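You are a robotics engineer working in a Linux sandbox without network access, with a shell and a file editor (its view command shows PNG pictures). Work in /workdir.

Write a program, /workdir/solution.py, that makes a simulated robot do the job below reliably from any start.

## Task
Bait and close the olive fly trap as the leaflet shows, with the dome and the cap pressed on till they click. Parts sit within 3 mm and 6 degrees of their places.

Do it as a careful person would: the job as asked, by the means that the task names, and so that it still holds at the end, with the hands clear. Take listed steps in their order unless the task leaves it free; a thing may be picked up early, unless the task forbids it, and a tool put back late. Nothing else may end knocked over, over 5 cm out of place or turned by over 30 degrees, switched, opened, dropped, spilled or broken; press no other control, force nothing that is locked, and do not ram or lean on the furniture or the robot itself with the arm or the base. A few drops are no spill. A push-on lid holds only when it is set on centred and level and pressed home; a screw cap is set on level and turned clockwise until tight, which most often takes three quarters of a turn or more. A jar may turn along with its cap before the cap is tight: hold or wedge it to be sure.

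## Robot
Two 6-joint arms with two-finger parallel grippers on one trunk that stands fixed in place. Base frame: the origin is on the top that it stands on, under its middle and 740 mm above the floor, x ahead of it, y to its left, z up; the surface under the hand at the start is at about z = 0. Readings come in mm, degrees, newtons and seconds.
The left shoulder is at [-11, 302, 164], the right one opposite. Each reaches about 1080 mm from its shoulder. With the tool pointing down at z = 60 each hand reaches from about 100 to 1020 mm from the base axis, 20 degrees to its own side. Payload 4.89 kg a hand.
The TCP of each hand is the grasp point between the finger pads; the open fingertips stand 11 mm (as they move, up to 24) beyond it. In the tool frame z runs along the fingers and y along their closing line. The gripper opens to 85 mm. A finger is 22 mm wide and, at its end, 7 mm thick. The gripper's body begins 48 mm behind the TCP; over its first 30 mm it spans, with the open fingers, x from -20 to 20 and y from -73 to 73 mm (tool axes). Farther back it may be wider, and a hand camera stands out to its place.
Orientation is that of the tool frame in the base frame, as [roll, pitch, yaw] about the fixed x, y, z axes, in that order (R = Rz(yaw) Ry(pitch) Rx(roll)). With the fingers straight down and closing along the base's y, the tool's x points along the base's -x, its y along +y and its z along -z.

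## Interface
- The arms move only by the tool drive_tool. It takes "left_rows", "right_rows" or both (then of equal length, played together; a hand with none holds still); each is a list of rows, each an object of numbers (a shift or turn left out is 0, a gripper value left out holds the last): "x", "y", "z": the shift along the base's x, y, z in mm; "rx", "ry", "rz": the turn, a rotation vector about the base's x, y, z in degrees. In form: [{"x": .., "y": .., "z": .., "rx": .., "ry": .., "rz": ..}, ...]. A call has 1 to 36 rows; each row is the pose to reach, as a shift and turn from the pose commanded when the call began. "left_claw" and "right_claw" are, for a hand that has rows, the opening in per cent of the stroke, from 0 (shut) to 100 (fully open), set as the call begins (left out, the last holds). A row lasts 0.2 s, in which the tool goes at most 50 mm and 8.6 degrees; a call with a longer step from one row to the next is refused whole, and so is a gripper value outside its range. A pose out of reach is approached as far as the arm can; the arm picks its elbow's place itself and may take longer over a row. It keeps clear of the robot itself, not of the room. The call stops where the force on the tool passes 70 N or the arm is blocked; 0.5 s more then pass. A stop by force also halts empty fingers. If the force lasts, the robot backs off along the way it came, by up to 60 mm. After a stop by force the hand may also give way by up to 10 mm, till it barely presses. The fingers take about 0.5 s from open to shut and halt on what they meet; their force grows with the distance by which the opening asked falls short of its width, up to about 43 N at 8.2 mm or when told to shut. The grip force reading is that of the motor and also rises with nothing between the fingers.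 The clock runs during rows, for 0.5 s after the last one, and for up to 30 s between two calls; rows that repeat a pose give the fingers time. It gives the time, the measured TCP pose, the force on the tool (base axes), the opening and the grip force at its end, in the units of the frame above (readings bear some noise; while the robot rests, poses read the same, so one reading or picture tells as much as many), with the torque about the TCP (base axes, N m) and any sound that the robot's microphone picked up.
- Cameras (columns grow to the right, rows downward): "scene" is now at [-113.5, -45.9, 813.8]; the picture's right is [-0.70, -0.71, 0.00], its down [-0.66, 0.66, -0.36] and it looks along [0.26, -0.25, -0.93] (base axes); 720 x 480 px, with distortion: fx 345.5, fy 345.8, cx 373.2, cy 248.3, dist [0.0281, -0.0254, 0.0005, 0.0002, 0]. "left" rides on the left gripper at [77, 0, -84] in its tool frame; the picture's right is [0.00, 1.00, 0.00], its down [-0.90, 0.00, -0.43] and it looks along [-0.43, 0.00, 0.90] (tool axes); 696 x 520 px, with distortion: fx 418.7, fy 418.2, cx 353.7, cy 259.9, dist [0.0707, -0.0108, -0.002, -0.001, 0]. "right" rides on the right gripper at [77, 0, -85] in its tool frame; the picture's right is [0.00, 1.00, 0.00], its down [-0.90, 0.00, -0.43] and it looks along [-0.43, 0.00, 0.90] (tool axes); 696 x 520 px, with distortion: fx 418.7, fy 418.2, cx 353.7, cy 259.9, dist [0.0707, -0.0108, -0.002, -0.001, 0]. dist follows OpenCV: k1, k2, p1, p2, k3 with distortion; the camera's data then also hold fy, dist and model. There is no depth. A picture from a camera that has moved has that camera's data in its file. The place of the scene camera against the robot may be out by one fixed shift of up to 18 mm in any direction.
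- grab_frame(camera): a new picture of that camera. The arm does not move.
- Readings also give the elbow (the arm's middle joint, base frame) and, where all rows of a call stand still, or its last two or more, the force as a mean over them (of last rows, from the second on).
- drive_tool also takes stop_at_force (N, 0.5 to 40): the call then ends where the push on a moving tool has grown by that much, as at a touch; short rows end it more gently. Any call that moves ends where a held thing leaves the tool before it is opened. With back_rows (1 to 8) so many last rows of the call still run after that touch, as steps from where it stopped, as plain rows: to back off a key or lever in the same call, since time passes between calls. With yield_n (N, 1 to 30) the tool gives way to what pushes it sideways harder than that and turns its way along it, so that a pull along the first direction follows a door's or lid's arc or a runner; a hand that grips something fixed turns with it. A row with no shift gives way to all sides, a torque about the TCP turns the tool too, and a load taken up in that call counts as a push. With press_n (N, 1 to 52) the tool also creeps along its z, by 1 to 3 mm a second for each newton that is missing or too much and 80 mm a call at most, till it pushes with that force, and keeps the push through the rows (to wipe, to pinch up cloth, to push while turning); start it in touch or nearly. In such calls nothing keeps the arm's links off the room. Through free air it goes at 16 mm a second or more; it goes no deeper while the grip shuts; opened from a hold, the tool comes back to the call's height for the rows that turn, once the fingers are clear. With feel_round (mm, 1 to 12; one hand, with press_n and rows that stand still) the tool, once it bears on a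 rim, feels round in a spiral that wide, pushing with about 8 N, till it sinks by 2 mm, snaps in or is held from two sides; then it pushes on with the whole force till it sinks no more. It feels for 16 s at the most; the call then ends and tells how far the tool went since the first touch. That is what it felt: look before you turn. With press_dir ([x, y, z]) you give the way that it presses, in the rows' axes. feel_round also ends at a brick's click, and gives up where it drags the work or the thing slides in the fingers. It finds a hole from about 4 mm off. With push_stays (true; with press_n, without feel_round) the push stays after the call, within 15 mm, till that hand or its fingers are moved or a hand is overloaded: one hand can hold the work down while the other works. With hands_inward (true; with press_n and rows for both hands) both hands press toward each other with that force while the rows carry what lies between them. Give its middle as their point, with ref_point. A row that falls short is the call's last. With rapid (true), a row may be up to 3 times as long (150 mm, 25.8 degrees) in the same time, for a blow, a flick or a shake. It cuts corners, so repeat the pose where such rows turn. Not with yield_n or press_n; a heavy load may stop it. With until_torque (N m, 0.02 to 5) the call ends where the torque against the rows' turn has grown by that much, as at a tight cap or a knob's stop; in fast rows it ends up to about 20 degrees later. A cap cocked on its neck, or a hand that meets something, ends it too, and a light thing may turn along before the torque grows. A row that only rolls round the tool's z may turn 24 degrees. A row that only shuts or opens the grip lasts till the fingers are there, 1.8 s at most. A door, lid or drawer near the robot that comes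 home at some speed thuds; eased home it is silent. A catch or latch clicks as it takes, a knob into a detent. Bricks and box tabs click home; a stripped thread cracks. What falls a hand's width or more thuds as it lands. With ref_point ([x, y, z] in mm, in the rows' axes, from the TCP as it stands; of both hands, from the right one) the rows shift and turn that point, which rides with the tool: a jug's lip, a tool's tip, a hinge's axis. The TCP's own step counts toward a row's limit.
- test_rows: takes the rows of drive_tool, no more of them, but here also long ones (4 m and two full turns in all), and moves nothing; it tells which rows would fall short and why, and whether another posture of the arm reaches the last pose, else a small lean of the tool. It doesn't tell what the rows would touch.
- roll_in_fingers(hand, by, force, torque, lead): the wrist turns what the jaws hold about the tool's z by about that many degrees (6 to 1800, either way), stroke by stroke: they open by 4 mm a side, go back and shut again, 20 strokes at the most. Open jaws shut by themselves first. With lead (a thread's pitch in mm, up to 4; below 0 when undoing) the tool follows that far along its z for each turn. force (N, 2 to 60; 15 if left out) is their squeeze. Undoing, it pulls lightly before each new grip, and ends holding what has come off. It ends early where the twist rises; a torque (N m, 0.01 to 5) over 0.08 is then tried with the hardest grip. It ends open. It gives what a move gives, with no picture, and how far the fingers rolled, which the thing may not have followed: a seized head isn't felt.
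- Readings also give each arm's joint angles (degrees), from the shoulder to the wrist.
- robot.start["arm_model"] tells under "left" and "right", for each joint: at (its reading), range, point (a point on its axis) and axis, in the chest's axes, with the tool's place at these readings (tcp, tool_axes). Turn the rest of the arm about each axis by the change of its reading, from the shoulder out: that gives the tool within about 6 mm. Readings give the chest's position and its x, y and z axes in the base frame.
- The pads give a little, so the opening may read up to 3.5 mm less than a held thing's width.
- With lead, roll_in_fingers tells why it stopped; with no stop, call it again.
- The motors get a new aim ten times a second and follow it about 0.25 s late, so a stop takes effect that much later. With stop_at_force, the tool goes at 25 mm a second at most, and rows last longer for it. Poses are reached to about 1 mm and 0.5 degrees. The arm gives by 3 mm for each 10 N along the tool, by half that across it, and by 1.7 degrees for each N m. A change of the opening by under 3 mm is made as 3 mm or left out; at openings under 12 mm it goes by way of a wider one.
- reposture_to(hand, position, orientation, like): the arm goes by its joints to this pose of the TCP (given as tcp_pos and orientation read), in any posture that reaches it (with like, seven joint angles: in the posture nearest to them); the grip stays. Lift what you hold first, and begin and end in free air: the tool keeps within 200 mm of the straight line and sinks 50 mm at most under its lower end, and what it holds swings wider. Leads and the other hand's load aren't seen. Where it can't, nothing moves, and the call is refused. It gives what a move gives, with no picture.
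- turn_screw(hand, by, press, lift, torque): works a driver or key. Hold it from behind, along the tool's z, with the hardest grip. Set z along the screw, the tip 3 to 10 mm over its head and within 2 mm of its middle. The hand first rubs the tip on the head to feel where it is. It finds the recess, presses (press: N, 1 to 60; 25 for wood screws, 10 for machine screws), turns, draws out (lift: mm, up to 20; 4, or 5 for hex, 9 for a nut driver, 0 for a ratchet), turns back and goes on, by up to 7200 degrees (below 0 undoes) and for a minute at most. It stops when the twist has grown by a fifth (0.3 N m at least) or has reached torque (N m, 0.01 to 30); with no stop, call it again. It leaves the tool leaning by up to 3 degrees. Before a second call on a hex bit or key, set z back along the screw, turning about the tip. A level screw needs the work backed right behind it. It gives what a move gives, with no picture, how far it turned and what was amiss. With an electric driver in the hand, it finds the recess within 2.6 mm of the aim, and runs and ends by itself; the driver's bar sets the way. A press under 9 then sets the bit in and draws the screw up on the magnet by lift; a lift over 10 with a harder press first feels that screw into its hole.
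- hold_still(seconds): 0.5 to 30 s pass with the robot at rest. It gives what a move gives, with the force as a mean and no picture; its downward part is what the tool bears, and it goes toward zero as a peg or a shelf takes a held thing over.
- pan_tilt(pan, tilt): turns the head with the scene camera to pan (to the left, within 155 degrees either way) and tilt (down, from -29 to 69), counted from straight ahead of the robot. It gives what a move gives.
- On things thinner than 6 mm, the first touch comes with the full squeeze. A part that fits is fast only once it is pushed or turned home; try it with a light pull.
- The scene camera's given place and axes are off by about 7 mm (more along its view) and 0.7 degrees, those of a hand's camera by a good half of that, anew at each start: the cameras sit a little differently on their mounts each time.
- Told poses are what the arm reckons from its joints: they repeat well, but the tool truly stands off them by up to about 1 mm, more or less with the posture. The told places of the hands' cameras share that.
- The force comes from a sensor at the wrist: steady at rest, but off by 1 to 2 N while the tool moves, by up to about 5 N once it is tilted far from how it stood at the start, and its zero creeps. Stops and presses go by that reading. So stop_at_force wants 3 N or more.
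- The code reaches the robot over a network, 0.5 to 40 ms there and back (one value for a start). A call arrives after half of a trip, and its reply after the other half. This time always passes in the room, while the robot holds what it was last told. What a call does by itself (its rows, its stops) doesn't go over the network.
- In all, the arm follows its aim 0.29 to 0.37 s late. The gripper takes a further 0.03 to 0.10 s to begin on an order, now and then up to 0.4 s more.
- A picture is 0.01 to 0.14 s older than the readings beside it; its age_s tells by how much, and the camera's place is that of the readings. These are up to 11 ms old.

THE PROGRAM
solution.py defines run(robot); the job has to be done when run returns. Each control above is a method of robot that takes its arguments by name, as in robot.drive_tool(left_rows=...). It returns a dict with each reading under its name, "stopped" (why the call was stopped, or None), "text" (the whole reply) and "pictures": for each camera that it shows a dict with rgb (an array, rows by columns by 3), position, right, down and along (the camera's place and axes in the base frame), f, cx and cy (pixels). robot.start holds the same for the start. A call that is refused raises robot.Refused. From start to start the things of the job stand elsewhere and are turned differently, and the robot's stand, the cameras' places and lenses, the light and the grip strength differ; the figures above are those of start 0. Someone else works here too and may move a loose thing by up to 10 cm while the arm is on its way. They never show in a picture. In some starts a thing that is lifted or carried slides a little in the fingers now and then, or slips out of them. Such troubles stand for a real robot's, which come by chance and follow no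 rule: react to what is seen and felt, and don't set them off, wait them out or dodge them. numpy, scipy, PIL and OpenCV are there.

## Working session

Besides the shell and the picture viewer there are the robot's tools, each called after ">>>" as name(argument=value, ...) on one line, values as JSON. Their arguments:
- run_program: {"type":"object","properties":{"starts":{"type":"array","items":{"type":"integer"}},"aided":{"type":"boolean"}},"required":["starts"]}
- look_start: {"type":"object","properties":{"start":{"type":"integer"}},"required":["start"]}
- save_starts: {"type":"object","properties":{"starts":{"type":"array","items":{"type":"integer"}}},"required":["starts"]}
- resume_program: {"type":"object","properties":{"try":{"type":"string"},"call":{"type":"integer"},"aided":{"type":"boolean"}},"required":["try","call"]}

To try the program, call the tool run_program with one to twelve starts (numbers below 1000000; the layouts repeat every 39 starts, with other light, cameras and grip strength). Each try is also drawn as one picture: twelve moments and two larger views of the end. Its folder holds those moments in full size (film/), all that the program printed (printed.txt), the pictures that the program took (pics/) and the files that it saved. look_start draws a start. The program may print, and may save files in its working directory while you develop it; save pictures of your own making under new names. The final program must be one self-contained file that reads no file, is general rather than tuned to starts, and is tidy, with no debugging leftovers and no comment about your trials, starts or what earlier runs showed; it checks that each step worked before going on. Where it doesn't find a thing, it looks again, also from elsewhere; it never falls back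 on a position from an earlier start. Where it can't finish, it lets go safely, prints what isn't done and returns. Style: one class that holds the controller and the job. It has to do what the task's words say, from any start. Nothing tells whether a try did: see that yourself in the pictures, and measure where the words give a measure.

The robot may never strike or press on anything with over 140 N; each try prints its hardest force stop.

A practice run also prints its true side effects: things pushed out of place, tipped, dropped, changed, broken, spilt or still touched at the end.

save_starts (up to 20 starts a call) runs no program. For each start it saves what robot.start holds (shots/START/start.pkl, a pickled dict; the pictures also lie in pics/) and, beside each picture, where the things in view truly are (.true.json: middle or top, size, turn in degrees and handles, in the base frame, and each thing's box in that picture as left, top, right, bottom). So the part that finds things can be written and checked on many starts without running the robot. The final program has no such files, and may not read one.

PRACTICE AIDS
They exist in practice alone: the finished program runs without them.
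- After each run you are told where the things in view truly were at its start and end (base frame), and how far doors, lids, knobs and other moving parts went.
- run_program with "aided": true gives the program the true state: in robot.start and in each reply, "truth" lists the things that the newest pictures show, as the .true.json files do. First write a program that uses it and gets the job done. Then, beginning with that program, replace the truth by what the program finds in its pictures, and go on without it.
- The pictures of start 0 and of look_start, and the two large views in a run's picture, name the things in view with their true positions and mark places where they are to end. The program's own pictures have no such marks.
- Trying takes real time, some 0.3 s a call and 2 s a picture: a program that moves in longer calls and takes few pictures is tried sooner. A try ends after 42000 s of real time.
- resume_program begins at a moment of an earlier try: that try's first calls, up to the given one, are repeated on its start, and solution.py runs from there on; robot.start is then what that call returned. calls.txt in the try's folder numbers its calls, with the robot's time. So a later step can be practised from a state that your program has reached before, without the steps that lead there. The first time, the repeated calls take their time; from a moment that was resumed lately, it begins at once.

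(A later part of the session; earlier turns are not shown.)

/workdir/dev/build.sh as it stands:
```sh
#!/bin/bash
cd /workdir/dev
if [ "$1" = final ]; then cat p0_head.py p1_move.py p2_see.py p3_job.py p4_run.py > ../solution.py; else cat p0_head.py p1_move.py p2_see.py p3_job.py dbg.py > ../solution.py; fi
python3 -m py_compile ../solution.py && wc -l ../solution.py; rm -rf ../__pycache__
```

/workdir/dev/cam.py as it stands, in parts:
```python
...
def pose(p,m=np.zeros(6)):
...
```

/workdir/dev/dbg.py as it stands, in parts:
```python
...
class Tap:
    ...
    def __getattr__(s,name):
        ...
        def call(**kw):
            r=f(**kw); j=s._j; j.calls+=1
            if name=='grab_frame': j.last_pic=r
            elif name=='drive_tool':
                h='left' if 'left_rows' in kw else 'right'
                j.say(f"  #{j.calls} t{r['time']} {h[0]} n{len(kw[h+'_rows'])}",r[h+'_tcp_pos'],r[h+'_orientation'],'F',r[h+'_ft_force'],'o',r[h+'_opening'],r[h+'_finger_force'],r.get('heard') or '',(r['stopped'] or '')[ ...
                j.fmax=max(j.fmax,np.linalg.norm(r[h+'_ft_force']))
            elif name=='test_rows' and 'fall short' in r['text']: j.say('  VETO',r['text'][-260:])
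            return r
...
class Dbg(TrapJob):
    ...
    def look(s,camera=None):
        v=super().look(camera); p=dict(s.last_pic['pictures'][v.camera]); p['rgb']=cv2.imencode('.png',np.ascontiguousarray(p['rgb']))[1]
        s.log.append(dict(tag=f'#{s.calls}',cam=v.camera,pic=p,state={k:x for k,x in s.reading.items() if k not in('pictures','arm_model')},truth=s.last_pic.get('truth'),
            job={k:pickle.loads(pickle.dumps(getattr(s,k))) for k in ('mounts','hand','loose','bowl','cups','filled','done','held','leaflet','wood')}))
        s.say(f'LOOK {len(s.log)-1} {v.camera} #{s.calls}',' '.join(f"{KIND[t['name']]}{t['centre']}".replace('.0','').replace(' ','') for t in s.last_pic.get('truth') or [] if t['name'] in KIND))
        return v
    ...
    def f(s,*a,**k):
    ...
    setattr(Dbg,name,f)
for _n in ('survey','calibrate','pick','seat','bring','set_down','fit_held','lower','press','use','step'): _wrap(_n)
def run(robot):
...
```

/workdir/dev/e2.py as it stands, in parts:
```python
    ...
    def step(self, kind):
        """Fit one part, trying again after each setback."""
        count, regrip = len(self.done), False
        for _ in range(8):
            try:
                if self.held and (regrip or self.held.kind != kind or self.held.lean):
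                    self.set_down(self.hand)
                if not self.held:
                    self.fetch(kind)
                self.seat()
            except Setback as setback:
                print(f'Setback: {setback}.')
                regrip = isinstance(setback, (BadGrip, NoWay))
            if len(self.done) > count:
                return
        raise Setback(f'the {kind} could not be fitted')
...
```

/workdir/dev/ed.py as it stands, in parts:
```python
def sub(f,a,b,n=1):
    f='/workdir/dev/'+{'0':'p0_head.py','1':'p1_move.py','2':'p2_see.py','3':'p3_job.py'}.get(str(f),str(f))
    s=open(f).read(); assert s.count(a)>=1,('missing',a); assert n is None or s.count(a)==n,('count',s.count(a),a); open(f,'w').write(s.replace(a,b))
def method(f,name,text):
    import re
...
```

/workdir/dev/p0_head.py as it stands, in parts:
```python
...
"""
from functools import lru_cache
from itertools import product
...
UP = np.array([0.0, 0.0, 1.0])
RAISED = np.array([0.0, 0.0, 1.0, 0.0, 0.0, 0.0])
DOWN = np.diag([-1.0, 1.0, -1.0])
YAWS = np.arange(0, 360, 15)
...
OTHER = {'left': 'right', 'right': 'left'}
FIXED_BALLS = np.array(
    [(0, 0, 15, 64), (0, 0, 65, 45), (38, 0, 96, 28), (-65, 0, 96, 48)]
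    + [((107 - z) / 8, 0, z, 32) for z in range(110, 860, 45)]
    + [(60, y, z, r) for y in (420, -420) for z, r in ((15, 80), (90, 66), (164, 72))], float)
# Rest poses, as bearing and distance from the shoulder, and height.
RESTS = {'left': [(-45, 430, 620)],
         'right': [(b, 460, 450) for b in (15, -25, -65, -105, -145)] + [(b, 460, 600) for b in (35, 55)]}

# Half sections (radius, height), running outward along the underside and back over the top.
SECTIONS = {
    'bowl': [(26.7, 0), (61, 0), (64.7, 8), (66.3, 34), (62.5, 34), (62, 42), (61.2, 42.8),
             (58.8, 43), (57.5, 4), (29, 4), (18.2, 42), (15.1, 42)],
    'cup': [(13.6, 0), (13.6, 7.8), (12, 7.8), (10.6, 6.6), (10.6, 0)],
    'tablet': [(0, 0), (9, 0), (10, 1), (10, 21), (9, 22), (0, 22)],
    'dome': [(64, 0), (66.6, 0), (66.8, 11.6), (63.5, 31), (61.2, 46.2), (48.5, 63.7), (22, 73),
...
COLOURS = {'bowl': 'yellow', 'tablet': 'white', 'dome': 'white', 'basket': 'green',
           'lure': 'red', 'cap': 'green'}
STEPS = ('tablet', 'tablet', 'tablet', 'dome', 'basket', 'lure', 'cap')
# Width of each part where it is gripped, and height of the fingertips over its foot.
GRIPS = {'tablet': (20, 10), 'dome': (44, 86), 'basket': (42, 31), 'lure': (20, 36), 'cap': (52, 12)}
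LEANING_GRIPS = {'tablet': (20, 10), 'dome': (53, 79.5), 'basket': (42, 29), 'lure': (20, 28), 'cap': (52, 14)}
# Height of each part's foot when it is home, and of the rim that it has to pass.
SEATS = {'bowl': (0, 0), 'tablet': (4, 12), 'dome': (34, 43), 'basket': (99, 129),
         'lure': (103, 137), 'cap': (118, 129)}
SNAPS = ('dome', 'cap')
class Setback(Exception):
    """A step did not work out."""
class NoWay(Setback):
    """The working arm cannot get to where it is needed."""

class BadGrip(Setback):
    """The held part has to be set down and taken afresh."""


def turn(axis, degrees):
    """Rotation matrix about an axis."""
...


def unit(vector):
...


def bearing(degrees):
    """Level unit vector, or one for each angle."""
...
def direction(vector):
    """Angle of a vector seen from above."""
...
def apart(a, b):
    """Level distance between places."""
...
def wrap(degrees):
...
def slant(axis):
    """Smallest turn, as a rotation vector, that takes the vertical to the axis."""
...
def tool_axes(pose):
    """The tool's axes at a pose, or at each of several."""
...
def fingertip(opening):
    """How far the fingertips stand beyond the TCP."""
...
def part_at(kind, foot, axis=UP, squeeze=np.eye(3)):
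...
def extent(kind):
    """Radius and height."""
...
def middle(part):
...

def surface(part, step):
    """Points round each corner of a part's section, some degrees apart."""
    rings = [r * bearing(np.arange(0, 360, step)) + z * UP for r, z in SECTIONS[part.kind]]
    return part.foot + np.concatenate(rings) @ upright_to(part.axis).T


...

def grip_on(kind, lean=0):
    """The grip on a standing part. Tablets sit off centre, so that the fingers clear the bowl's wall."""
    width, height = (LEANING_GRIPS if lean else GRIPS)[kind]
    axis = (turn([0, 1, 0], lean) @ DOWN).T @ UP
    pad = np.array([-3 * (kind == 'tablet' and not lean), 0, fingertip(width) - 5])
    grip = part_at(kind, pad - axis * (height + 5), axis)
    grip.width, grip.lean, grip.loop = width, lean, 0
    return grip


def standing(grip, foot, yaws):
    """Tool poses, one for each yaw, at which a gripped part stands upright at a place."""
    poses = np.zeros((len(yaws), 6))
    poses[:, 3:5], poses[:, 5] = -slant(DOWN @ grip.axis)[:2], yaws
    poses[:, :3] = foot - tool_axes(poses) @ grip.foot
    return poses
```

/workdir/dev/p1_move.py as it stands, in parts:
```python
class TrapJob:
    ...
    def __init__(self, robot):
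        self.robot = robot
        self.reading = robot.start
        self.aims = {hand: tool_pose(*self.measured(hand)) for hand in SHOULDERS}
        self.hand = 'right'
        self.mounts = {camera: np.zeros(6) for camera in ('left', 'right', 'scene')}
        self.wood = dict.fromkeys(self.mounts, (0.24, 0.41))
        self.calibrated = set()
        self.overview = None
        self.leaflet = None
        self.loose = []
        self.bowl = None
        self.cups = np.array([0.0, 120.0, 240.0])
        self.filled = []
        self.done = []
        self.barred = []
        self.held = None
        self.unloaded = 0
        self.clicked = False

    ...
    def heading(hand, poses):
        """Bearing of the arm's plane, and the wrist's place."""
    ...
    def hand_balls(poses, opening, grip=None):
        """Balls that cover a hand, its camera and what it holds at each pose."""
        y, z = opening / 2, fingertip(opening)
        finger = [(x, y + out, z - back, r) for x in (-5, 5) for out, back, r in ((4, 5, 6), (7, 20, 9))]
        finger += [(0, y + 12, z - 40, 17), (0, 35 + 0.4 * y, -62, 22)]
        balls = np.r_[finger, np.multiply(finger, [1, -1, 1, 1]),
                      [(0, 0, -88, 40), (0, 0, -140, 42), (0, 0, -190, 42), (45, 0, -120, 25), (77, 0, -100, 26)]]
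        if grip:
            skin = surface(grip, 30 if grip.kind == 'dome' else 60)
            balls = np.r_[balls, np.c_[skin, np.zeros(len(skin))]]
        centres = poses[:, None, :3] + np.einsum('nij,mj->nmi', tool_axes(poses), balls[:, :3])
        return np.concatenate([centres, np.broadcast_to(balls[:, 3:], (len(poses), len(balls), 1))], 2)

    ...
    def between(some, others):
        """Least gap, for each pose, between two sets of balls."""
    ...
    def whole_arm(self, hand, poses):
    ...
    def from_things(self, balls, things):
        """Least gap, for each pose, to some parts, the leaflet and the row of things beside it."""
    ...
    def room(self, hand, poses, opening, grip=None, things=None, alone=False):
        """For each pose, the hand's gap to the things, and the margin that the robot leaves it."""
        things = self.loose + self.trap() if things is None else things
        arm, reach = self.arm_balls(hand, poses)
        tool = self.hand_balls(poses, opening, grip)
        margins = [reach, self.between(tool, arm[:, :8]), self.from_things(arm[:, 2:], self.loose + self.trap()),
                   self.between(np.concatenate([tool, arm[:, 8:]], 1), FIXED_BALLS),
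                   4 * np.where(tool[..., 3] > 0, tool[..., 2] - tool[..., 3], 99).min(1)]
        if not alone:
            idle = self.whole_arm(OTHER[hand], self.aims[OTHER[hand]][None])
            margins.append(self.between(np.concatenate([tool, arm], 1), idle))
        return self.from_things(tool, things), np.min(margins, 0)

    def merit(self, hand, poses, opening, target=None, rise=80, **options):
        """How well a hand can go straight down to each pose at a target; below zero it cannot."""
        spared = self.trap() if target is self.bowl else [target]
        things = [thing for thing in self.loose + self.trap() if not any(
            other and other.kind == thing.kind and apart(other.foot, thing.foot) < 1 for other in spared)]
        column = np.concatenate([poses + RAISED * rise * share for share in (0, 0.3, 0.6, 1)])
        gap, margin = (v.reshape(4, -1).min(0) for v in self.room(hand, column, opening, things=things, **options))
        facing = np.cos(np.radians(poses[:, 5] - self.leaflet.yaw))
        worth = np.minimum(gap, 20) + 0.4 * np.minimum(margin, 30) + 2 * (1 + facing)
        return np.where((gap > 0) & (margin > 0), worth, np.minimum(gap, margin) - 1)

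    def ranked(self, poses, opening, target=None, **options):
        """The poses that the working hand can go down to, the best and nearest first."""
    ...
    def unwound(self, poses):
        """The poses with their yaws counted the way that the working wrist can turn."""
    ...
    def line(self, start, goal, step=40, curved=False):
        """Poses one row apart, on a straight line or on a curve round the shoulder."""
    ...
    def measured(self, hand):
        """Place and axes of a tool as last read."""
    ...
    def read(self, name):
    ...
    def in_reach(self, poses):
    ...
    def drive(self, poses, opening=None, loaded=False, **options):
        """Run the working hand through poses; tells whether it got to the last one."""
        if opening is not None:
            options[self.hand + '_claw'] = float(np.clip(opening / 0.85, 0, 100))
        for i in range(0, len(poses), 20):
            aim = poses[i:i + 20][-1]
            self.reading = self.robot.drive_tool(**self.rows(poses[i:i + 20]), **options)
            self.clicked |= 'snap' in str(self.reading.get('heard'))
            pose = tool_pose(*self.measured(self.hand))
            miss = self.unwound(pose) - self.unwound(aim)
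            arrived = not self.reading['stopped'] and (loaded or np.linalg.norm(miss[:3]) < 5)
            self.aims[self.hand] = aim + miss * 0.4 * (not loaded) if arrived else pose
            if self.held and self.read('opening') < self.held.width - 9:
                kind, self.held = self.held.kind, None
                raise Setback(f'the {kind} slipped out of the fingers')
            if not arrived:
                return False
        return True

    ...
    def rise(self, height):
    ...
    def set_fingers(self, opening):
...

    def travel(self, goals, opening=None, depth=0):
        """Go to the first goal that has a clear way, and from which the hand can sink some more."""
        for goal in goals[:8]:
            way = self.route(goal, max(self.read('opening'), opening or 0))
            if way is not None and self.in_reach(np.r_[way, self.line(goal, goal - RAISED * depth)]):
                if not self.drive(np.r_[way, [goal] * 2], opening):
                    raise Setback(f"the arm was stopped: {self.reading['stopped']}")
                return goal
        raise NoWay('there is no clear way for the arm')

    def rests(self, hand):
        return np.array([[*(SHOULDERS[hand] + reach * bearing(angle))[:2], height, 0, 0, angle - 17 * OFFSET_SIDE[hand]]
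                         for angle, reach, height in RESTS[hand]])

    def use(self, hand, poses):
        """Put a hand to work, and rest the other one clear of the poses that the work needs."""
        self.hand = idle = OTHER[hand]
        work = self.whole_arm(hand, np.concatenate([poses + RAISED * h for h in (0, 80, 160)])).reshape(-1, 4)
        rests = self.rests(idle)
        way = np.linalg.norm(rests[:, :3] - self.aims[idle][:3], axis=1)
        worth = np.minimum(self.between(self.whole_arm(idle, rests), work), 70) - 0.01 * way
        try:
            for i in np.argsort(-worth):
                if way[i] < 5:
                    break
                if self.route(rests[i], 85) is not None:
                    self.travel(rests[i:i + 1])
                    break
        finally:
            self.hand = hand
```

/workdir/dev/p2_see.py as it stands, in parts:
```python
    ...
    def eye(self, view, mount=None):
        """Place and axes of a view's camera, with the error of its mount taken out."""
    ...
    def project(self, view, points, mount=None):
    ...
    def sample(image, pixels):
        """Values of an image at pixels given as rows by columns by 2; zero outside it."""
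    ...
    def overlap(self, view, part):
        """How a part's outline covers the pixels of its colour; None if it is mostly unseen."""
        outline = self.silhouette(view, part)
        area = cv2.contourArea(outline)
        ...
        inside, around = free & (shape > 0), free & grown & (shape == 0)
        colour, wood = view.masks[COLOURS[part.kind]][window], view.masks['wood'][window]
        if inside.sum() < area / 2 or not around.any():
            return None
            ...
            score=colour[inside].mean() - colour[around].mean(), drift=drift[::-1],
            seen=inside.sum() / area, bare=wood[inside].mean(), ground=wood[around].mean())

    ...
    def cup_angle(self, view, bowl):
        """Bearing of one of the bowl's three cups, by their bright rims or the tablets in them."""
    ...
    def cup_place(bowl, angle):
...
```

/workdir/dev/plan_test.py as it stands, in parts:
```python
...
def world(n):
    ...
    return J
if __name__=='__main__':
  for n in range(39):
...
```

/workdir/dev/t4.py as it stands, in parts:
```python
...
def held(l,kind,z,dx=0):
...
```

```bash
cd /workdir/dev && cat > e3.py <<'E'
from ed import *
sub(0,"for z, r in ((15, 80), (90, 66), (164, 72))]","for z, r in ((15, 80), (65, 80), (115, 70), (164, 72))]")
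sub(0,'''RESTS = {'left': [(-45, 430, 620)],
         'right': [(b, 460, 450) for b in (15, -25, -65, -105, -145)] + [(b, 460, 600) for b in (35, 55)]}
''','''RESTS = {'left': [(-45, 430, 620), (-45, 270, 620)],
         'right': [(b, 460, 450) for b in (15, -25, -65, -105, -145)]
         + [(b, reach, 600) for b in (55, 35, 15, -25, -65, -105) for reach in (460, 270)]}
''')
sub(1,"balls = np.r_[balls, np.c_[skin, np.zeros(len(skin))]]","balls = np.r_[balls, np.c_[skin, np.zeros(len(skin))]]")
method(1,'route','''
    def route(self, goal, opening, alone=False):
        """Poses that lead to a clear height, across, and on to a goal; None if there is no way."""
        start = self.aims[self.hand]
        far = apart(start, goal) > 40 or np.linalg.norm(goal[3:5] - start[3:5]) > 10
        under = -self.hand_balls(np.array([goal]) * (1 - RAISED), opening, self.held)[0, :, 2].min()
        lowest = max(min(start[2], goal[2]), far * (under + (60 if self.held else 110)))
        for least in (0, -np.inf):
            for height, curved in product(np.arange(lowest, max(lowest, 480) + 1, 25), (False, True)):
                first, last = (pose + RAISED * max(height - pose[2], least) for pose in (start, goal))
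                up, across, down = self.line(start, first), self.line(first, last, 15, curved), self.line(last, goal)
                gap, margin = self.room(self.hand, np.r_[[start], up, across, down], opening, self.held, alone=alone)
                if gap[len(up):-len(down)].min() > (18 if far else 4) and margin.min() > min(margin[0] - 1, 0):
                    return np.r_[up, self.line(first, last, curved=curved), down]
        return None
''')
method(1,'move','''
    def follow(self, poses, opening=None):
        """Go along poses and settle at the last; where the arm is held up, back off and keep away from there."""
        way = np.r_[[self.aims[self.hand]], poses]
        if not self.drive(np.r_[poses, poses[-1:]], opening):
            here = self.aims[self.hand]
            before = way[max(np.linalg.norm(self.unwound(way) - self.unwound(here), axis=1).argmin() - 2, 0)]
            self.bumps.append(here[:3])
            self.drive(self.line(here, before, 15))
            raise Setback('the arm was held up on its way')

    def move(self, goal, step=40):
        self.follow(self.line(self.aims[self.hand], goal, step))
''')
method(1,'travel','''
    def travel(self, goals, opening=None, depth=0):
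        """Go to the first goal that has a clear way, and from which the hand can sink some more.

        Where the other arm is all that stands in the way, it is rested elsewhere first.
        """
        width = max(self.read('opening'), opening or 0)
        for alone, goal in product((False, True), goals[:8]):
            way = self.route(goal, width, alone)
            if way is not None and alone:
                self.use(self.hand, way[::-3])
                way = self.route(goal, width)
            if way is not None and self.in_reach(np.r_[way, self.line(goal, goal - RAISED * depth)]):
                self.follow(way, opening)
                return goal
        self.bumps = []
        raise NoWay('there is no clear way for the arm')
''')
method(1,'use','''
    def use(self, hand, poses):
        """Put a hand to work, and rest the other one clear of the poses that the work needs."""
        self.hand = idle = OTHER[hand]
        held, self.held = self.held, None
        work = self.whole_arm(hand, np.concatenate([poses + RAISED * h for h in (0, 80, 160)])).reshape(-1, 4)
        rests = self.rests(idle)
        far = np.linalg.norm(rests[:, :3] - self.aims[idle][:3], axis=1)
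        worth = np.minimum(self.between(self.whole_arm(idle, rests), work), 70) - 0.01 * far
        try:
            for i in np.argsort(-worth):
                if far[i] < 5:
                    break
                way = self.route(rests[i], 85)
                if way is not None and self.in_reach(way):
                    self.follow(way)
                    break
        finally:
            self.hand, self.held = hand, held
''')
sub(1,"        self.barred = []\n","        self.barred = []\n        self.bumps = []\n")
sub(1,'''        if not alone:
''','''        margins += [np.linalg.norm(poses[:, :3] - bump, axis=1) - 25 for bump in self.bumps]
        if not alone:
''')
E
python3 e3.py; grep -n "self.move(\|self.drive(" p3_job.py | cut -c1-150
```

```text
281:        self.move(goal + RAISED * hover)
282:        if not self.drive(np.r_[self.line(goal + RAISED * hover, goal, 4), [goal]], stop_at_force=6):
303:            if not self.drive(np.array([goal + RAISED * height])) or self.push() > 2.5:
315:            self.drive(np.array([self.aims[self.hand] - RAISED * 1.5]), loaded=True)
320:        self.drive(np.array([self.aims[self.hand] + RAISED * max(0.3 * self.push() - 0.3, 0)] * 2), loaded=True)
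334:        self.move(goal + RAISED * 8, 10)
400:                self.move(home + RAISED * (entry + 6), 5)
412:            self.move(home + RAISED * (entry + 12), 5)
```

```bash
cd /workdir/runs && for s in 1 2 4 8 9 10 14 15; do grep -A3 "^LOOK" 019_start$s/dbg.txt >/dev/null; python3 - $s <<'E'
import sys,re
t=open(f'/workdir/runs/019_start{sys.argv[1]}/dbg.txt').read().split('\n')
out=[]
for i,l in enumerate(t):
    if (l.startswith('STEP') or i==len(t)-2):
        for k in (i-1,i):
            m=re.match(r'\s+fit (\w+) .* d (\[.*?\]) tilt (\[.*?\]) sup (\S+)',t[k])
            if m: out.append(f"{m[1][0]} {m[4]} dz{m[2].strip('[]').split()[2]} t{max(abs(float(x)) for x in m[3].strip('[]').split()):.0f}")
print(' | '.join(out))
E
done
```

```text
t 0.63 dz0.1 t1 | t 0.90 dz0. t1 | t 0.76 dz0.6 t2 | d 0.90 dz-0.5 t0 | b 0.89 dz-1. t1 | l 0.71 dz1. t0 | c 0.99 dz-0.9 t1
t 0.86 dz-0.2 t1 | t 0.79 dz0.8 t1 | t 0.76 dz0.1 t2 | d 0.87 dz-0.4 t0 | b 0.91 dz-0.5 t1 | l 0.86 dz1.1 t0 | c 0.98 dz-0.3 t1
t 0.79 dz0.4 t1 | t 0.76 dz0.2 t1 | t 0.69 dz0.3 t2 | d 0.92 dz-0.5 t0 | b 0.89 dz-0.5 t1 | l 0.78 dz0.5 t0 | c 1.00 dz-1.1 t1
t 0.76 dz0.1 t1 | t 0.82 dz0.5 t1 | t 0.69 dz-0.2 t0 | d 0.89 dz-0.6 t0 | b 0.90 dz-0.4 t1 | l 0.91 dz1.5 t0 | c 1.00 dz-0.7 t1
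t 0.83 dz-0.6 t0 | t 0.74 dz0.2 t1 | t 0.78 dz-0.5 t1 | d 0.91 dz-0.5 t0 | b 0.89 dz-0.1 t1 | l 0.86 dz1.3 t0 | c 0.98 dz-0.3 t1
t 0.80 dz-0.2 t0 | t 0.93 dz0.2 t1 | t 0.80 dz0.1 t1 | d 0.93 dz-0.3 t0 | b 0.92 dz-0.1 t1 | l 0.84 dz1. t0 | c 1.00 dz-0.2 t0
t 0.71 dz-0.1 t0 | t 0.71 dz-0.7 t1 | t 0.79 dz-0.1 t0 | d 0.85 dz-0.4 t0 | b 0.93 dz-0.6 t1 | l 0.90 dz0.9 t0 | c 1.00 dz-0.2 t1
t 0.77 dz0.6 t1 | t 0.84 dz-0.1 t0 | t 0.71 dz-0. t0 | d 0.92 dz-0.5 t0 | b 0.87 dz-1.2 t0 | l 0.85 dz1.2 t0 | c 1.00 dz-0.7 t1
```

```bash
cd /workdir/dev && cat > e4.py <<'E'
from ed import *
import re
sub(0,'''# Width of each part where it is gripped, and height of the fingertips over its foot.
GRIPS = {'tablet': (20, 10), 'dome': (44, 86), 'basket': (42, 31), 'lure': (20, 36), 'cap': (52, 12)}
LEANING_GRIPS = {'tablet': (20, 10), 'dome': (53, 79.5), 'basket': (42, 29), 'lure': (20, 28), 'cap': (52, 14)}
''','''# Where a part is gripped: its width there, the height over its foot, and the depth in the fingers.
GRIPS = {'tablet': (20, 15, 5), 'dome': (44, 91, 5), 'basket': (42, 36, 5), 'lure': (20, 41, 5), 'cap': (52, 17, 5)}
LEANING_GRIPS = {'tablet': (20, 11.5, 0.5), 'dome': (53, 84.5, 5), 'basket': (42, 34, 5), 'lure': (20, 24, 0.5),
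                 'cap': (52, 19, 5)}
UPENDED_GRIPS = {**LEANING_GRIPS, 'basket': (29, 14, 5)}
# The tilts at which a part can come to rest after a fall.
FALLS = {'bowl': (), 'tablet': (90,), 'lure': (90,), 'basket': (77, 180), 'cap': (90, 132), 'dome': (126, 135, 180)}
''')
sub(0,'''class BadGrip(Setback):
    """The held part has to be set down and taken afresh."""


''','')
sub(0,'''def surface(part''','''def tilt_of(part):
    return np.linalg.norm(slant(part.axis))


def resting(kind, place, tilt=0, azimuth=0):
    """A part that is tipped toward a bearing and rests with its middle over a place."""
    axis = turn(bearing(azimuth + 90), tilt) @ UP
    lowest = np.min(SECTIONS[kind] @ np.array([-np.hypot(*axis[:2]), axis[2]]))
    return part_at(kind, place - axis * [1, 1, 0] * extent(kind)[1] / 2 - lowest * UP, axis)


def ways_to_rest(kind, place):
    return [resting(kind, place, tilt, azimuth) for tilt in (0,) + FALLS[kind]
            for azimuth in range(0, 360, 30 if tilt % 180 else 360)]


def surface(part''')
s=open('p0_head.py').read(); i=s.index('def grip_on')
open('p0_head.py','w').write(s[:i]+'''def grip_on(kind, lean=0):
    """The grip on a part, with the fingers leaning from its axis by some angle.

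    Tablets sit off centre, so that the fingers clear the bowl's wall. A grip also tells the bearing
    of the cap's loop, whether it is fit for seating the part, and at what tilt to set it down if not.
    """
    width, height, depth = (UPENDED_GRIPS if abs(lean) > 100 else LEANING_GRIPS if lean else GRIPS)[kind]
    axis = (turn([0, 1, 0], lean) @ DOWN).T @ UP
    pad = np.array([-3 * (kind == 'tablet' and not lean), 0, fingertip(width) - depth])
    grip = part_at(kind, pad - axis * height, axis)
    grip.width, grip.lean, grip.loop, grip.sound, grip.tilt = width, lean, 0, not lean, 0
    return grip


def standing(grip, foot, yaws, tilt=0):
    """Tool poses, one for each yaw, at which a gripped part has its foot at a place, tipped toward the yaw."""
    poses = np.zeros((len(yaws), 6))
    poses[:, 3:5], poses[:, 5] = [0, tilt] - slant(DOWN @ grip.axis)[:2], yaws
    poses[:, :3] = foot - tool_axes(poses) @ grip.foot
    return poses


def taking(grip, part):
    """Tool poses at which a grip takes a part as it rests, with the fingers closing level."""
    tilt = tilt_of(part)
    if tilt < 1:
        return standing(grip, part.foot, YAWS)
    yaws = YAWS if tilt > 179 else direction(part.axis)[None]
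    ends = [(part.foot, yaws, tilt)]
    if part.kind in ('tablet', 'lure'):
        ends.append((2 * middle(part) - part.foot, yaws + 180, 180 - tilt))
    poses = np.concatenate([standing(grip, foot, yaws + 180 * (sign < 0), sign * tilt)
                            for foot, yaws, tilt in ends for sign in (1, -1)])
    return poses[abs(poses[:, 4]) < abs(poses[:, 4]).min() + 45]


def setting(grip, place, yaws=YAWS):
    """Tool poses at which a gripped part comes to rest at a place."""
    tilt = -np.sign(grip.lean) * grip.tilt
    return standing(grip, np.array([resting(grip.kind, place, grip.tilt, yaw + 180 * (tilt < 0)).foot for yaw in yaws]), yaws, tilt)


''')
# seeing
sub(2,"        colour, wood = view.masks[COLOURS[part.kind]][window], view.masks['wood'][window]\n",
      "        colour, wood, bowl = (view.masks[name][window] for name in (COLOURS[part.kind], 'wood', 'yellow'))\n")
sub(2,"            seen=inside.sum() / area, bare=wood[inside].mean(), ground=wood[around].mean())",
      "            bare=wood[inside].mean(), ground=(wood | bowl & ~colour)[around].mean())")
method(2,'spot','''
    def likeliest(self, view, parts):
        """Those of some guesses that a view shows, each centred on its colour, best first."""
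        found = [self.centre_on(view, part) for part in parts]
        return sorted((p for p in found if p.cover), key=lambda p: 0.04 * (p.axis[2] < 0.99) - p.cover.score)

    def spot(self, view, kind, floor=0):
        """All the parts of one kind that a view shows resting at a height, best first."""
        radius, height = extent(kind)
        cell = max(2.5, radius / 10)
        x, y = np.meshgrid(np.arange(-250, 850, cell), np.arange(-800, 750, cell))
        grid = np.stack([x, y, np.full(x.shape, floor + height * 0.45)], -1)
        plan = self.sample(view.masks[COLOURS[kind]] * view.open, self.project(view, grid))
        spread = radius / cell
        blobs = cv2.GaussianBlur(plan, (0, 0), spread * 0.6) - cv2.GaussianBlur(plan, (0, 0), spread * 1.5)
        peaks = (blobs > 0.2) & (blobs == cv2.dilate(blobs, np.ones((9, 9))))
        found = self.likeliest(view, [resting(kind, np.r_[at[:2], floor]) for at in grid[peaks][np.argsort(-blobs[peaks])][:25]])
        if kind in self.upset and floor < 10:
            found = [self.likeliest(view, ways_to_rest(kind, np.r_[middle(p)[:2], floor]) + [p])[0]
                     for p in found if p.cover.ground > 0.25]
        return [p for p in found if p.cover.score > 0.55 and p.cover.ground > 0.4]
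''')
sub(1,"        self.barred = []\n","        self.upset = set()\n        self.barred = []\n")
sub(1,'''            if self.held and self.read('opening') < self.held.width - 9:
                kind, self.held = self.held.kind, None
''','''            if self.held and (self.read('opening') < self.held.width - 9 or 'left the tool' in str(self.reading['stopped'])):
                kind, self.held = self.held.kind, None
                self.upset.add(kind)
''')
sub(1,"np.r_[poses, poses[-1:]], opening)","np.r_[poses, [poses[-1]] * 2], opening)")
sub(1,"        spared = self.trap() if target is self.bowl else [target]\n",
      "        spared = [target] + self.trap() * bool(target and self.on_trap(target))\n")
E
python3 e4.py
cat > p3_job.py <<'E'
    # ------------------------------------------------------------------ keeping track

    def trap(self):
        """The bowl and what has been stacked on it."""
        kinds = ['bowl'] + [kind for kind in self.done if kind != 'tablet'] if self.bowl else []
        return [part_at(kind, self.bowl.foot + SEATS[kind][0] * UP) for kind in kinds]

    def landmark(self):
        """The part that the trap is found by."""
        return self.trap()[:2][-1]

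    def on_trap(self, part):
        return self.bowl and apart(middle(part), self.bowl.foot) < 66

    def seats(self, kind):
        """The places that a part of a kind may still go to."""
        if kind == 'tablet':
            return [self.cup_place(self.bowl, cup) for cup in np.delete(self.cups, self.filled)]
        return [self.bowl.foot + SEATS[kind][0] * UP]

    def in_hand(self):
        """The held part in the base frame. The cap is thin, and narrows between the fingers."""
        place, axes = self.measured(self.hand)
        give = max(1 - self.read('opening') / self.held.width, 0) * (self.held.kind == 'cap')
        return part_at(self.held.kind, place + axes @ self.held.foot, axes @ self.held.axis,
                       np.eye(3) - give * np.outer(axes[:, 1], axes[:, 1]))

    def lacking(self, kind):
        """How many parts of a kind are not accounted for."""
        return STEPS.count(kind) - self.done.count(kind) - sum(p.kind == kind for p in self.loose + [self.held] if p)

    def doubt(self, view, part):
        """How far a view may misplace a part."""
        return 2 + 0.025 * np.linalg.norm(part.foot - view.place)

    def sightings(self, view, kind, floor=0):
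        """The parts of a kind that a view shows on the work top, clear of the robot and the leaflet."""
        found = []
        for part in self.spot(view, kind, floor):
            behind = self.leaflet and (part.foot - self.leaflet.foot) @ bearing(self.leaflet.yaw) > 20
            on_robot = self.between(np.r_[part.foot, extent(kind)[0]][None], FIXED_BALLS) < -25
            if part.foot[0] > -130 and not behind and not on_robot:
                part.doubt = self.doubt(view, part) / part.cover.score / part.cover.ground
                found.append(part)
        return found

    def take_stock(self, view):
        """Bring what is known of the trap and the loose parts up to date with a view."""
        mark = self.landmark() if self.bowl else part_at('bowl', 0 * UP)
        for seen in self.sightings(view, mark.kind, mark.foot[2])[:1]:
            shift = apart(seen.foot, mark.foot)
            if not self.bowl or seen.doubt < self.bowl.doubt or seen.doubt < shift < 150:
                self.bowl = part_at('bowl', seen.foot * [1, 1, 0])
                self.bowl.doubt = seen.doubt
        known = []
        for part in self.loose:
            cover = self.overlap(view, part)
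            if not cover or cover.bare < 0.3 + self.doubt(view, part) / extent(part.kind)[0] / 2:
                part.doubt += 1
                known.append(part)

        def sure(part):
            return (any(part.kind == other.kind and apart(middle(part), middle(other)) < 25 for other in known)
                    or part.cover.score * part.cover.ground > 0.6)

        def distinct(part, other):
            small, large = sorted(extent(p.kind)[0] for p in (part, other))
            return apart(middle(part), middle(other)) > large + (small + 8) * (other.kind == part.kind)

        seen = [part for kind in sorted(set(STEPS[len(self.done):])) for part in self.sightings(view, kind)]
        self.loose = []
        for part in sorted(known + seen, key=lambda p: (not sure(p), p.doubt)):
            if (sure(part) or self.lacking(part.kind) > 0) and all(distinct(part, p) for p in self.loose + self.trap()[:1]):
                self.loose.append(part)

    def forget(self, part):
        self.loose = [other for other in self.loose if other is not part]

    def near(self, part):
        """The other parts that may hide some of a part."""
        parts = self.loose + self.trap() + ([self.in_hand()] if self.held else [])
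        return [other for other in parts if apart(other.foot, part.foot) < 150
                and (other.kind != part.kind or np.linalg.norm(middle(other) - middle(part)) > 18)]

    def fit_resting(self, view, part):
        """Fit a part that stands or lies on something level."""
        if abs(part.axis[2]) > 0.999:
            return self.refine([view], part, (5, 5, 0, 0, 0), others=self.near(part))
        side = unit(np.cross(UP, part.axis))
        frame = np.column_stack([UP, side, np.cross(UP, side)])
        slack = (0.1, 5, 5, 15, 0) if part.kind in ('tablet', 'lure') else (0.5, 5, 5, 15, 2)
        return self.refine([view], part, slack, (4, 3, 2, 1), self.near(part), frame)

    def fit_on_trap(self, view, kind):
        """Fit a part that sits in or near its seat, perhaps high or askew."""
        def fit_from(part):
            return self.refine([view], part, (2, 2, 2, 3, 3), (3, 2, 1), self.near(part))

        fit = max((fit_from(part_at(kind, seat)) for seat in self.seats(kind)), key=lambda f: f.support)
        if fit.support < 0.6 and kind != 'tablet':
            guesses = [resting(kind, self.seats(kind)[0] + lift * UP, tilt, azimuth) for lift in (0, 8)
                       for tilt in (0, 10, 20) for azimuth in range(0, 360, 45 if tilt else 360)]
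            fit = max([fit] + [fit_from(part) for part in self.likeliest(view, guesses)], key=lambda f: f.support)
        return fit

    def find_again(self, view, part):
        """The part nearest to where one was, placed exactly from a hand's view."""
        if self.on_trap(part):
            fit = self.refine([view], part, (3, 3, 1, 3, 3), others=self.near(part))
        else:
            self.take_stock(view)
            near = [other for other in self.loose if other.kind == part.kind and apart(other.foot, part.foot) < 150]
            if not near:
                raise Setback(f'the {part.kind} is no longer there')
            part = min(near, key=lambda other: apart(middle(other), middle(part)))
            fit = self.fit_resting(view, part)
            if fit.support < (0.85 if part.kind in self.upset else 0.6):
                guesses = self.likeliest(view, ways_to_rest(part.kind, middle(part) * [1, 1, 0]))
                fit = max([fit] + [self.fit_resting(view, guess) for guess in guesses], key=lambda f: f.support)
        if fit.support < 0.55:
            self.forget(part)
            raise Setback(f'the {part.kind} does not look as it should')
        part.foot, part.axis, part.doubt = fit.foot, fit.axis, 1
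        return part

    def find_trap(self, view):
        """Place the trap and its cups exactly from a hand's view; tells whether it was where it was thought to be."""
        mark = self.landmark()
        fit = self.fit_resting(view, mark)
        if fit.support < 0.7:
            fit = max([fit] + [self.refine([view], seen, (5, 5, 0, 0, 0), (8, 4, 2, 1), self.near(mark))
                               for seen in self.spot(view, mark.kind, mark.foot[2])[:1]], key=lambda f: f.support)
        if fit.support < 0.55:
            raise Setback('the trap is not to be seen where it was')
        self.bowl.foot, self.bowl.doubt = fit.foot * [1, 1, 0], 1
        if mark.kind == 'bowl':
            self.cups = self.cups + wrap(3 * (self.cup_angle(view, self.bowl) - self.cups[0])) / 3
        return apart(fit.foot, mark.foot) < 5

    def fit_held(self, view):
        """Measure how the part sits in the fingers, where it may have slid; tells whether that worked."""
        place, axes = self.measured(self.hand)
        part = self.in_hand()
        pad = place + axes[:, 2] * (fingertip(self.held.width) - 5)

        def fit_from(across, along, tipped):
            tip = turn(axes[:, 1], tipped)
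            foot = pad + tip @ (part.foot - pad) + axes @ [across, 0, along]
            return self.refine([view], part_at(part.kind, foot, tip @ part.axis, part.squeeze),
                               (2, 1, 1, 0.5, 3), (3, 2, 1), frame=axes)

        fit = fit_from(0, 0, 0)
        if fit.support < 0.7:
            fit = max((fit_from(*slide) for slide in product((-5, 0, 5), (-8, -4, 0, 4, 8), (-10, 0, 10))),
                      key=lambda f: f.support - 0.01 * np.linalg.norm(f.foot - part.foot))
        if fit.support > 0.5:
            self.held.foot, self.held.axis = (fit.foot - place) @ axes, fit.axis @ axes
        return fit.support > 0.5

    # ------------------------------------------------------------------ looking round

    def look_over(self, pan=0, tilt=62):
        """Take stock with the head's camera, and see where the leaflet stands."""
        self.robot.pan_tilt(pan=pan, tilt=tilt)
        view = self.look('scene')
        if pan == 0:
            leaflet = self.spot_leaflet(view)
            if not self.leaflet or leaflet.score > self.leaflet.score - 0.08 * bool(self.calibrated):
                self.leaflet = leaflet
                self.overview = self.overview if self.calibrated else view
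        self.take_stock(view)

    def look_down(self, place, height):
        """A view from the working hand, held some way over a place."""
        self.travel(self.ranked(np.array([[*place[:2], height, 0, 0, yaw] for yaw in YAWS]), 85, rise=0))
        return self.look()

    def survey(self, kinds):
        """Rest both arms and look round, from more and more places, until the trap and some kinds are found."""
        def found():
            return self.bowl and all(self.lacking(kind) <= 0 for kind in kinds)

        hand = self.hand
        self.use('left', self.rests('left')[:1])
        for self.hand, count in (('left', 1), ('right', 5)):
            for rest in self.rests(self.hand)[:count]:
                if (self.hand == 'left' or not found()) and self.route(rest, 85) is not None:
                    self.travel([rest])
                    self.look_over()
                    self.take_stock(self.look())
        self.hand = hand
        for pan in (-45, 40):
            if not found():
                self.look_over(pan, 69)

    def search(self, kind):
        """Look for a missing part: on the trap if it may have fallen, and then all round."""
        if kind in self.upset and self.hand in self.calibrated:
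            with suppress(NoWay):
                self.search_trap(kind)
        if not self.bowl or self.lacking(kind) > 0:
            self.survey([kind])
            self.upset.add(kind)
        if not self.bowl or self.lacking(kind) > 0:
            raise Setback(f"the {kind if self.bowl else 'bowl'} is not in sight")

    def search_trap(self, kind):
        """Count a part that has fallen into its seat, and take back one that has fallen beside it."""
        view = self.look_down(self.bowl.foot, SEATS[kind][0] + extent(kind)[1] + 70)
        if kind != 'dome':
            self.find_trap(view)
        fit = self.fit_on_trap(view, kind)
        if fit.support > 0.55 and self.is_home(fit) and kind not in SNAPS:
            self.count(fit)
        elif kind == 'tablet':
            self.clear_bowl(view)
        elif fit.support > 0.55 and self.on_trap(fit):
            self.pick(fit, grip_on(kind))

    def calibrate(self, spare=None):
        """Work out how the working hand's camera sits, from views of the trap from several sides.

        Where the hand cannot get over the trap, a spare part serves instead.
        """
        try:
            mark, views = self.landmark(), [self.look_down(self.bowl.foot, 183 + 130 * ('dome' in self.done))]
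            self.take_stock(views[0])
            mark, spare = self.landmark(), None
        except NoWay:
            if not spare:
                raise
            mark, views = spare, [self.look_down(spare.foot, 183)]
        top = max(part.foot[2] + extent(part.kind)[1] for part in ([spare] if spare else self.trap()))
        for _ in range(3):
            poses = self.ranked(np.array([[*mark.foot[:2], top + 40, 0, 0, yaw] for yaw in YAWS]), 85, rise=0)
            used = [direction(view.axes[:, 2]) for view in views[1:]] or [self.aims[self.hand][5] + 90]
            spread = np.minimum(abs(wrap(poses[:, 5:] - used)).min(1), 90)
            self.travel(poses[np.argsort(-spread.round(-1), kind='stable')], 85)
            views.append(self.look())
        fit = mark
        for _ in range(2):
            fit = self.refine(views, fit, (10, 10, 0, 0, 0), (12, 8, 4, 2, 1), self.near(mark),
                              mount_slack=(4, 4, 4, 0.4, 0.4, 0.4))
        if fit.support < 0.65:
            self.mounts[self.hand] = np.zeros(6)
            raise Setback(f'the views of the {mark.kind} do not agree')
        if not spare:
            self.bowl.foot = fit.foot * [1, 1, 0]
            self.find_trap(views[-1])
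        if not self.calibrated:
            error = fit.foot - self.centre_on(self.overview, fit).foot
            if np.linalg.norm(error) < 35:
                self.mounts['scene'][:3] += error
                self.leaflet.foot += error
        self.calibrated.add(self.hand)

    # ------------------------------------------------------------------ choosing

    def seat_poses(self, hand, grip):
        """The tool poses at which a gripped part is home."""
        places = self.seats(grip.kind)
        if grip.kind != 'tablet':
            yaws = YAWS + self.cups[0] + 90 - grip.loop
            return standing(grip, places[0], yaws[::4] if grip.kind == 'cap' else yaws)
        cups = direction(places - self.bowl.foot)
        headings = self.heading(hand, standing(grip, places, cups))[0]
        return standing(grip, places, headings + np.clip(wrap(cups - headings), -171, 171))

    def ease(self, hand, grip, poses, target=None):
        """Merit of the best of some poses for a hand, with the other one away, and that pose."""
        if target and any(way == (hand, grip.lean) and apart(place, target.foot) < 25 for way, place in self.barred):
            return -1, poses[0]
        merit = self.merit(hand, poses, grip.width + 16, target, alone=True)
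        return merit.max(), poses[merit.argmax()]

    def ease_of_taking(self, hand, part, lean=0):
        grip = grip_on(part.kind, lean)
        return self.ease(hand, grip, taking(grip, part), part)

    def hemmed_in(self, hand):
        """Whether the closed trap will stand in the way of an arm's shoulder."""
        return apart(self.bowl.foot, SHOULDERS[hand]) < 260

    def choose(self, kind):
        """The hand to seat a part of a kind with, the part, and the poses for taking and seating it.

        There are no poses if the part has to be stood up or brought to that hand first.
        """
        grip, options = grip_on(kind), []
        for hand, part in product(SHOULDERS, (part for part in self.loose if part.kind == kind)):
            seating, home = self.ease(hand, grip, self.seat_poses(hand, grip), self.bowl)
            getting, pose = self.ease_of_taking(hand, part)
            direct = getting > 0 and tilt_of(part) < 1
            worth = min(seating, getting) + 12 * (hand == self.hand) if direct else seating - 100
            worth -= 150 * (kind != 'tablet' and self.hemmed_in(hand))
            if seating > 0:
                options.append((worth, hand, part, np.array([pose, home]) if direct else None))
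        if not options:
            raise Setback(f'no hand reaches the place of the {kind}')
        return max(options, key=lambda option: option[0])[1:]

    def free_place(self, hand, grip, taker, near):
        """A place on bare wood where a hand can set a part down and the taker can get at it; None if there is none."""
        grid = np.stack(np.meshgrid(np.arange(130, 520, 30.0), np.arange(-330, 340, 30), [0]), -1).reshape(-1, 3)
        balls = np.c_[grid + 20 * UP, np.full(len(grid), extent(grip.kind)[0])][:, None]
        space = np.minimum(self.from_things(balls, self.loose + self.trap()), self.between(balls, FIXED_BALLS))
        options = []
        for i in np.argsort(0.1 * apart(grid, near) - np.minimum(space, 80)):
            part = part_at(grip.kind, grid[i])
            cover = self.overlap(self.overview, part)
            if space[i] > 15 and cover and cover.bare > 0.85 and len(options) < 12:
                merit = min(self.ease(hand, grip, setting(grip, grid[i]))[0], self.ease_of_taking(taker, part)[0])
                if merit > 0:
                    options.append((merit + 0.2 * min(space[i], 80) - 0.02 * apart(grid[i], near), grid[i]))
        return max(options, key=lambda option: option[0], default=(0, None))[1]

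    # ------------------------------------------------------------------ handling

    def approach(self, part, grip):
        """Bring the open fingers over a part, looking from high up and from close by.

        Gives the part and the pose to grip it at.
        """
        opening, tilt = grip.width + 16, tilt_of(part)

        def hover():
            tips = self.hand_balls(taking(grip, part)[:1], opening)[0, :4, 2].min() - 6
            return surface(part, 30)[:, 2].max() + 15 + 20 * (part.kind == 'cap') - tips

        poses = self.ranked(taking(grip, part), opening, part)[:4 * (not grip.lean)] + RAISED * (hover() + 90)
        above = np.array([[*middle(part)[:2], surface(part, 30)[:, 2].max() + 130, 0, 0, yaw] for yaw in YAWS])
        self.travel(np.r_[poses, self.ranked(above, opening, rise=0)], opening)
        for close_by in (False, True, True, True):
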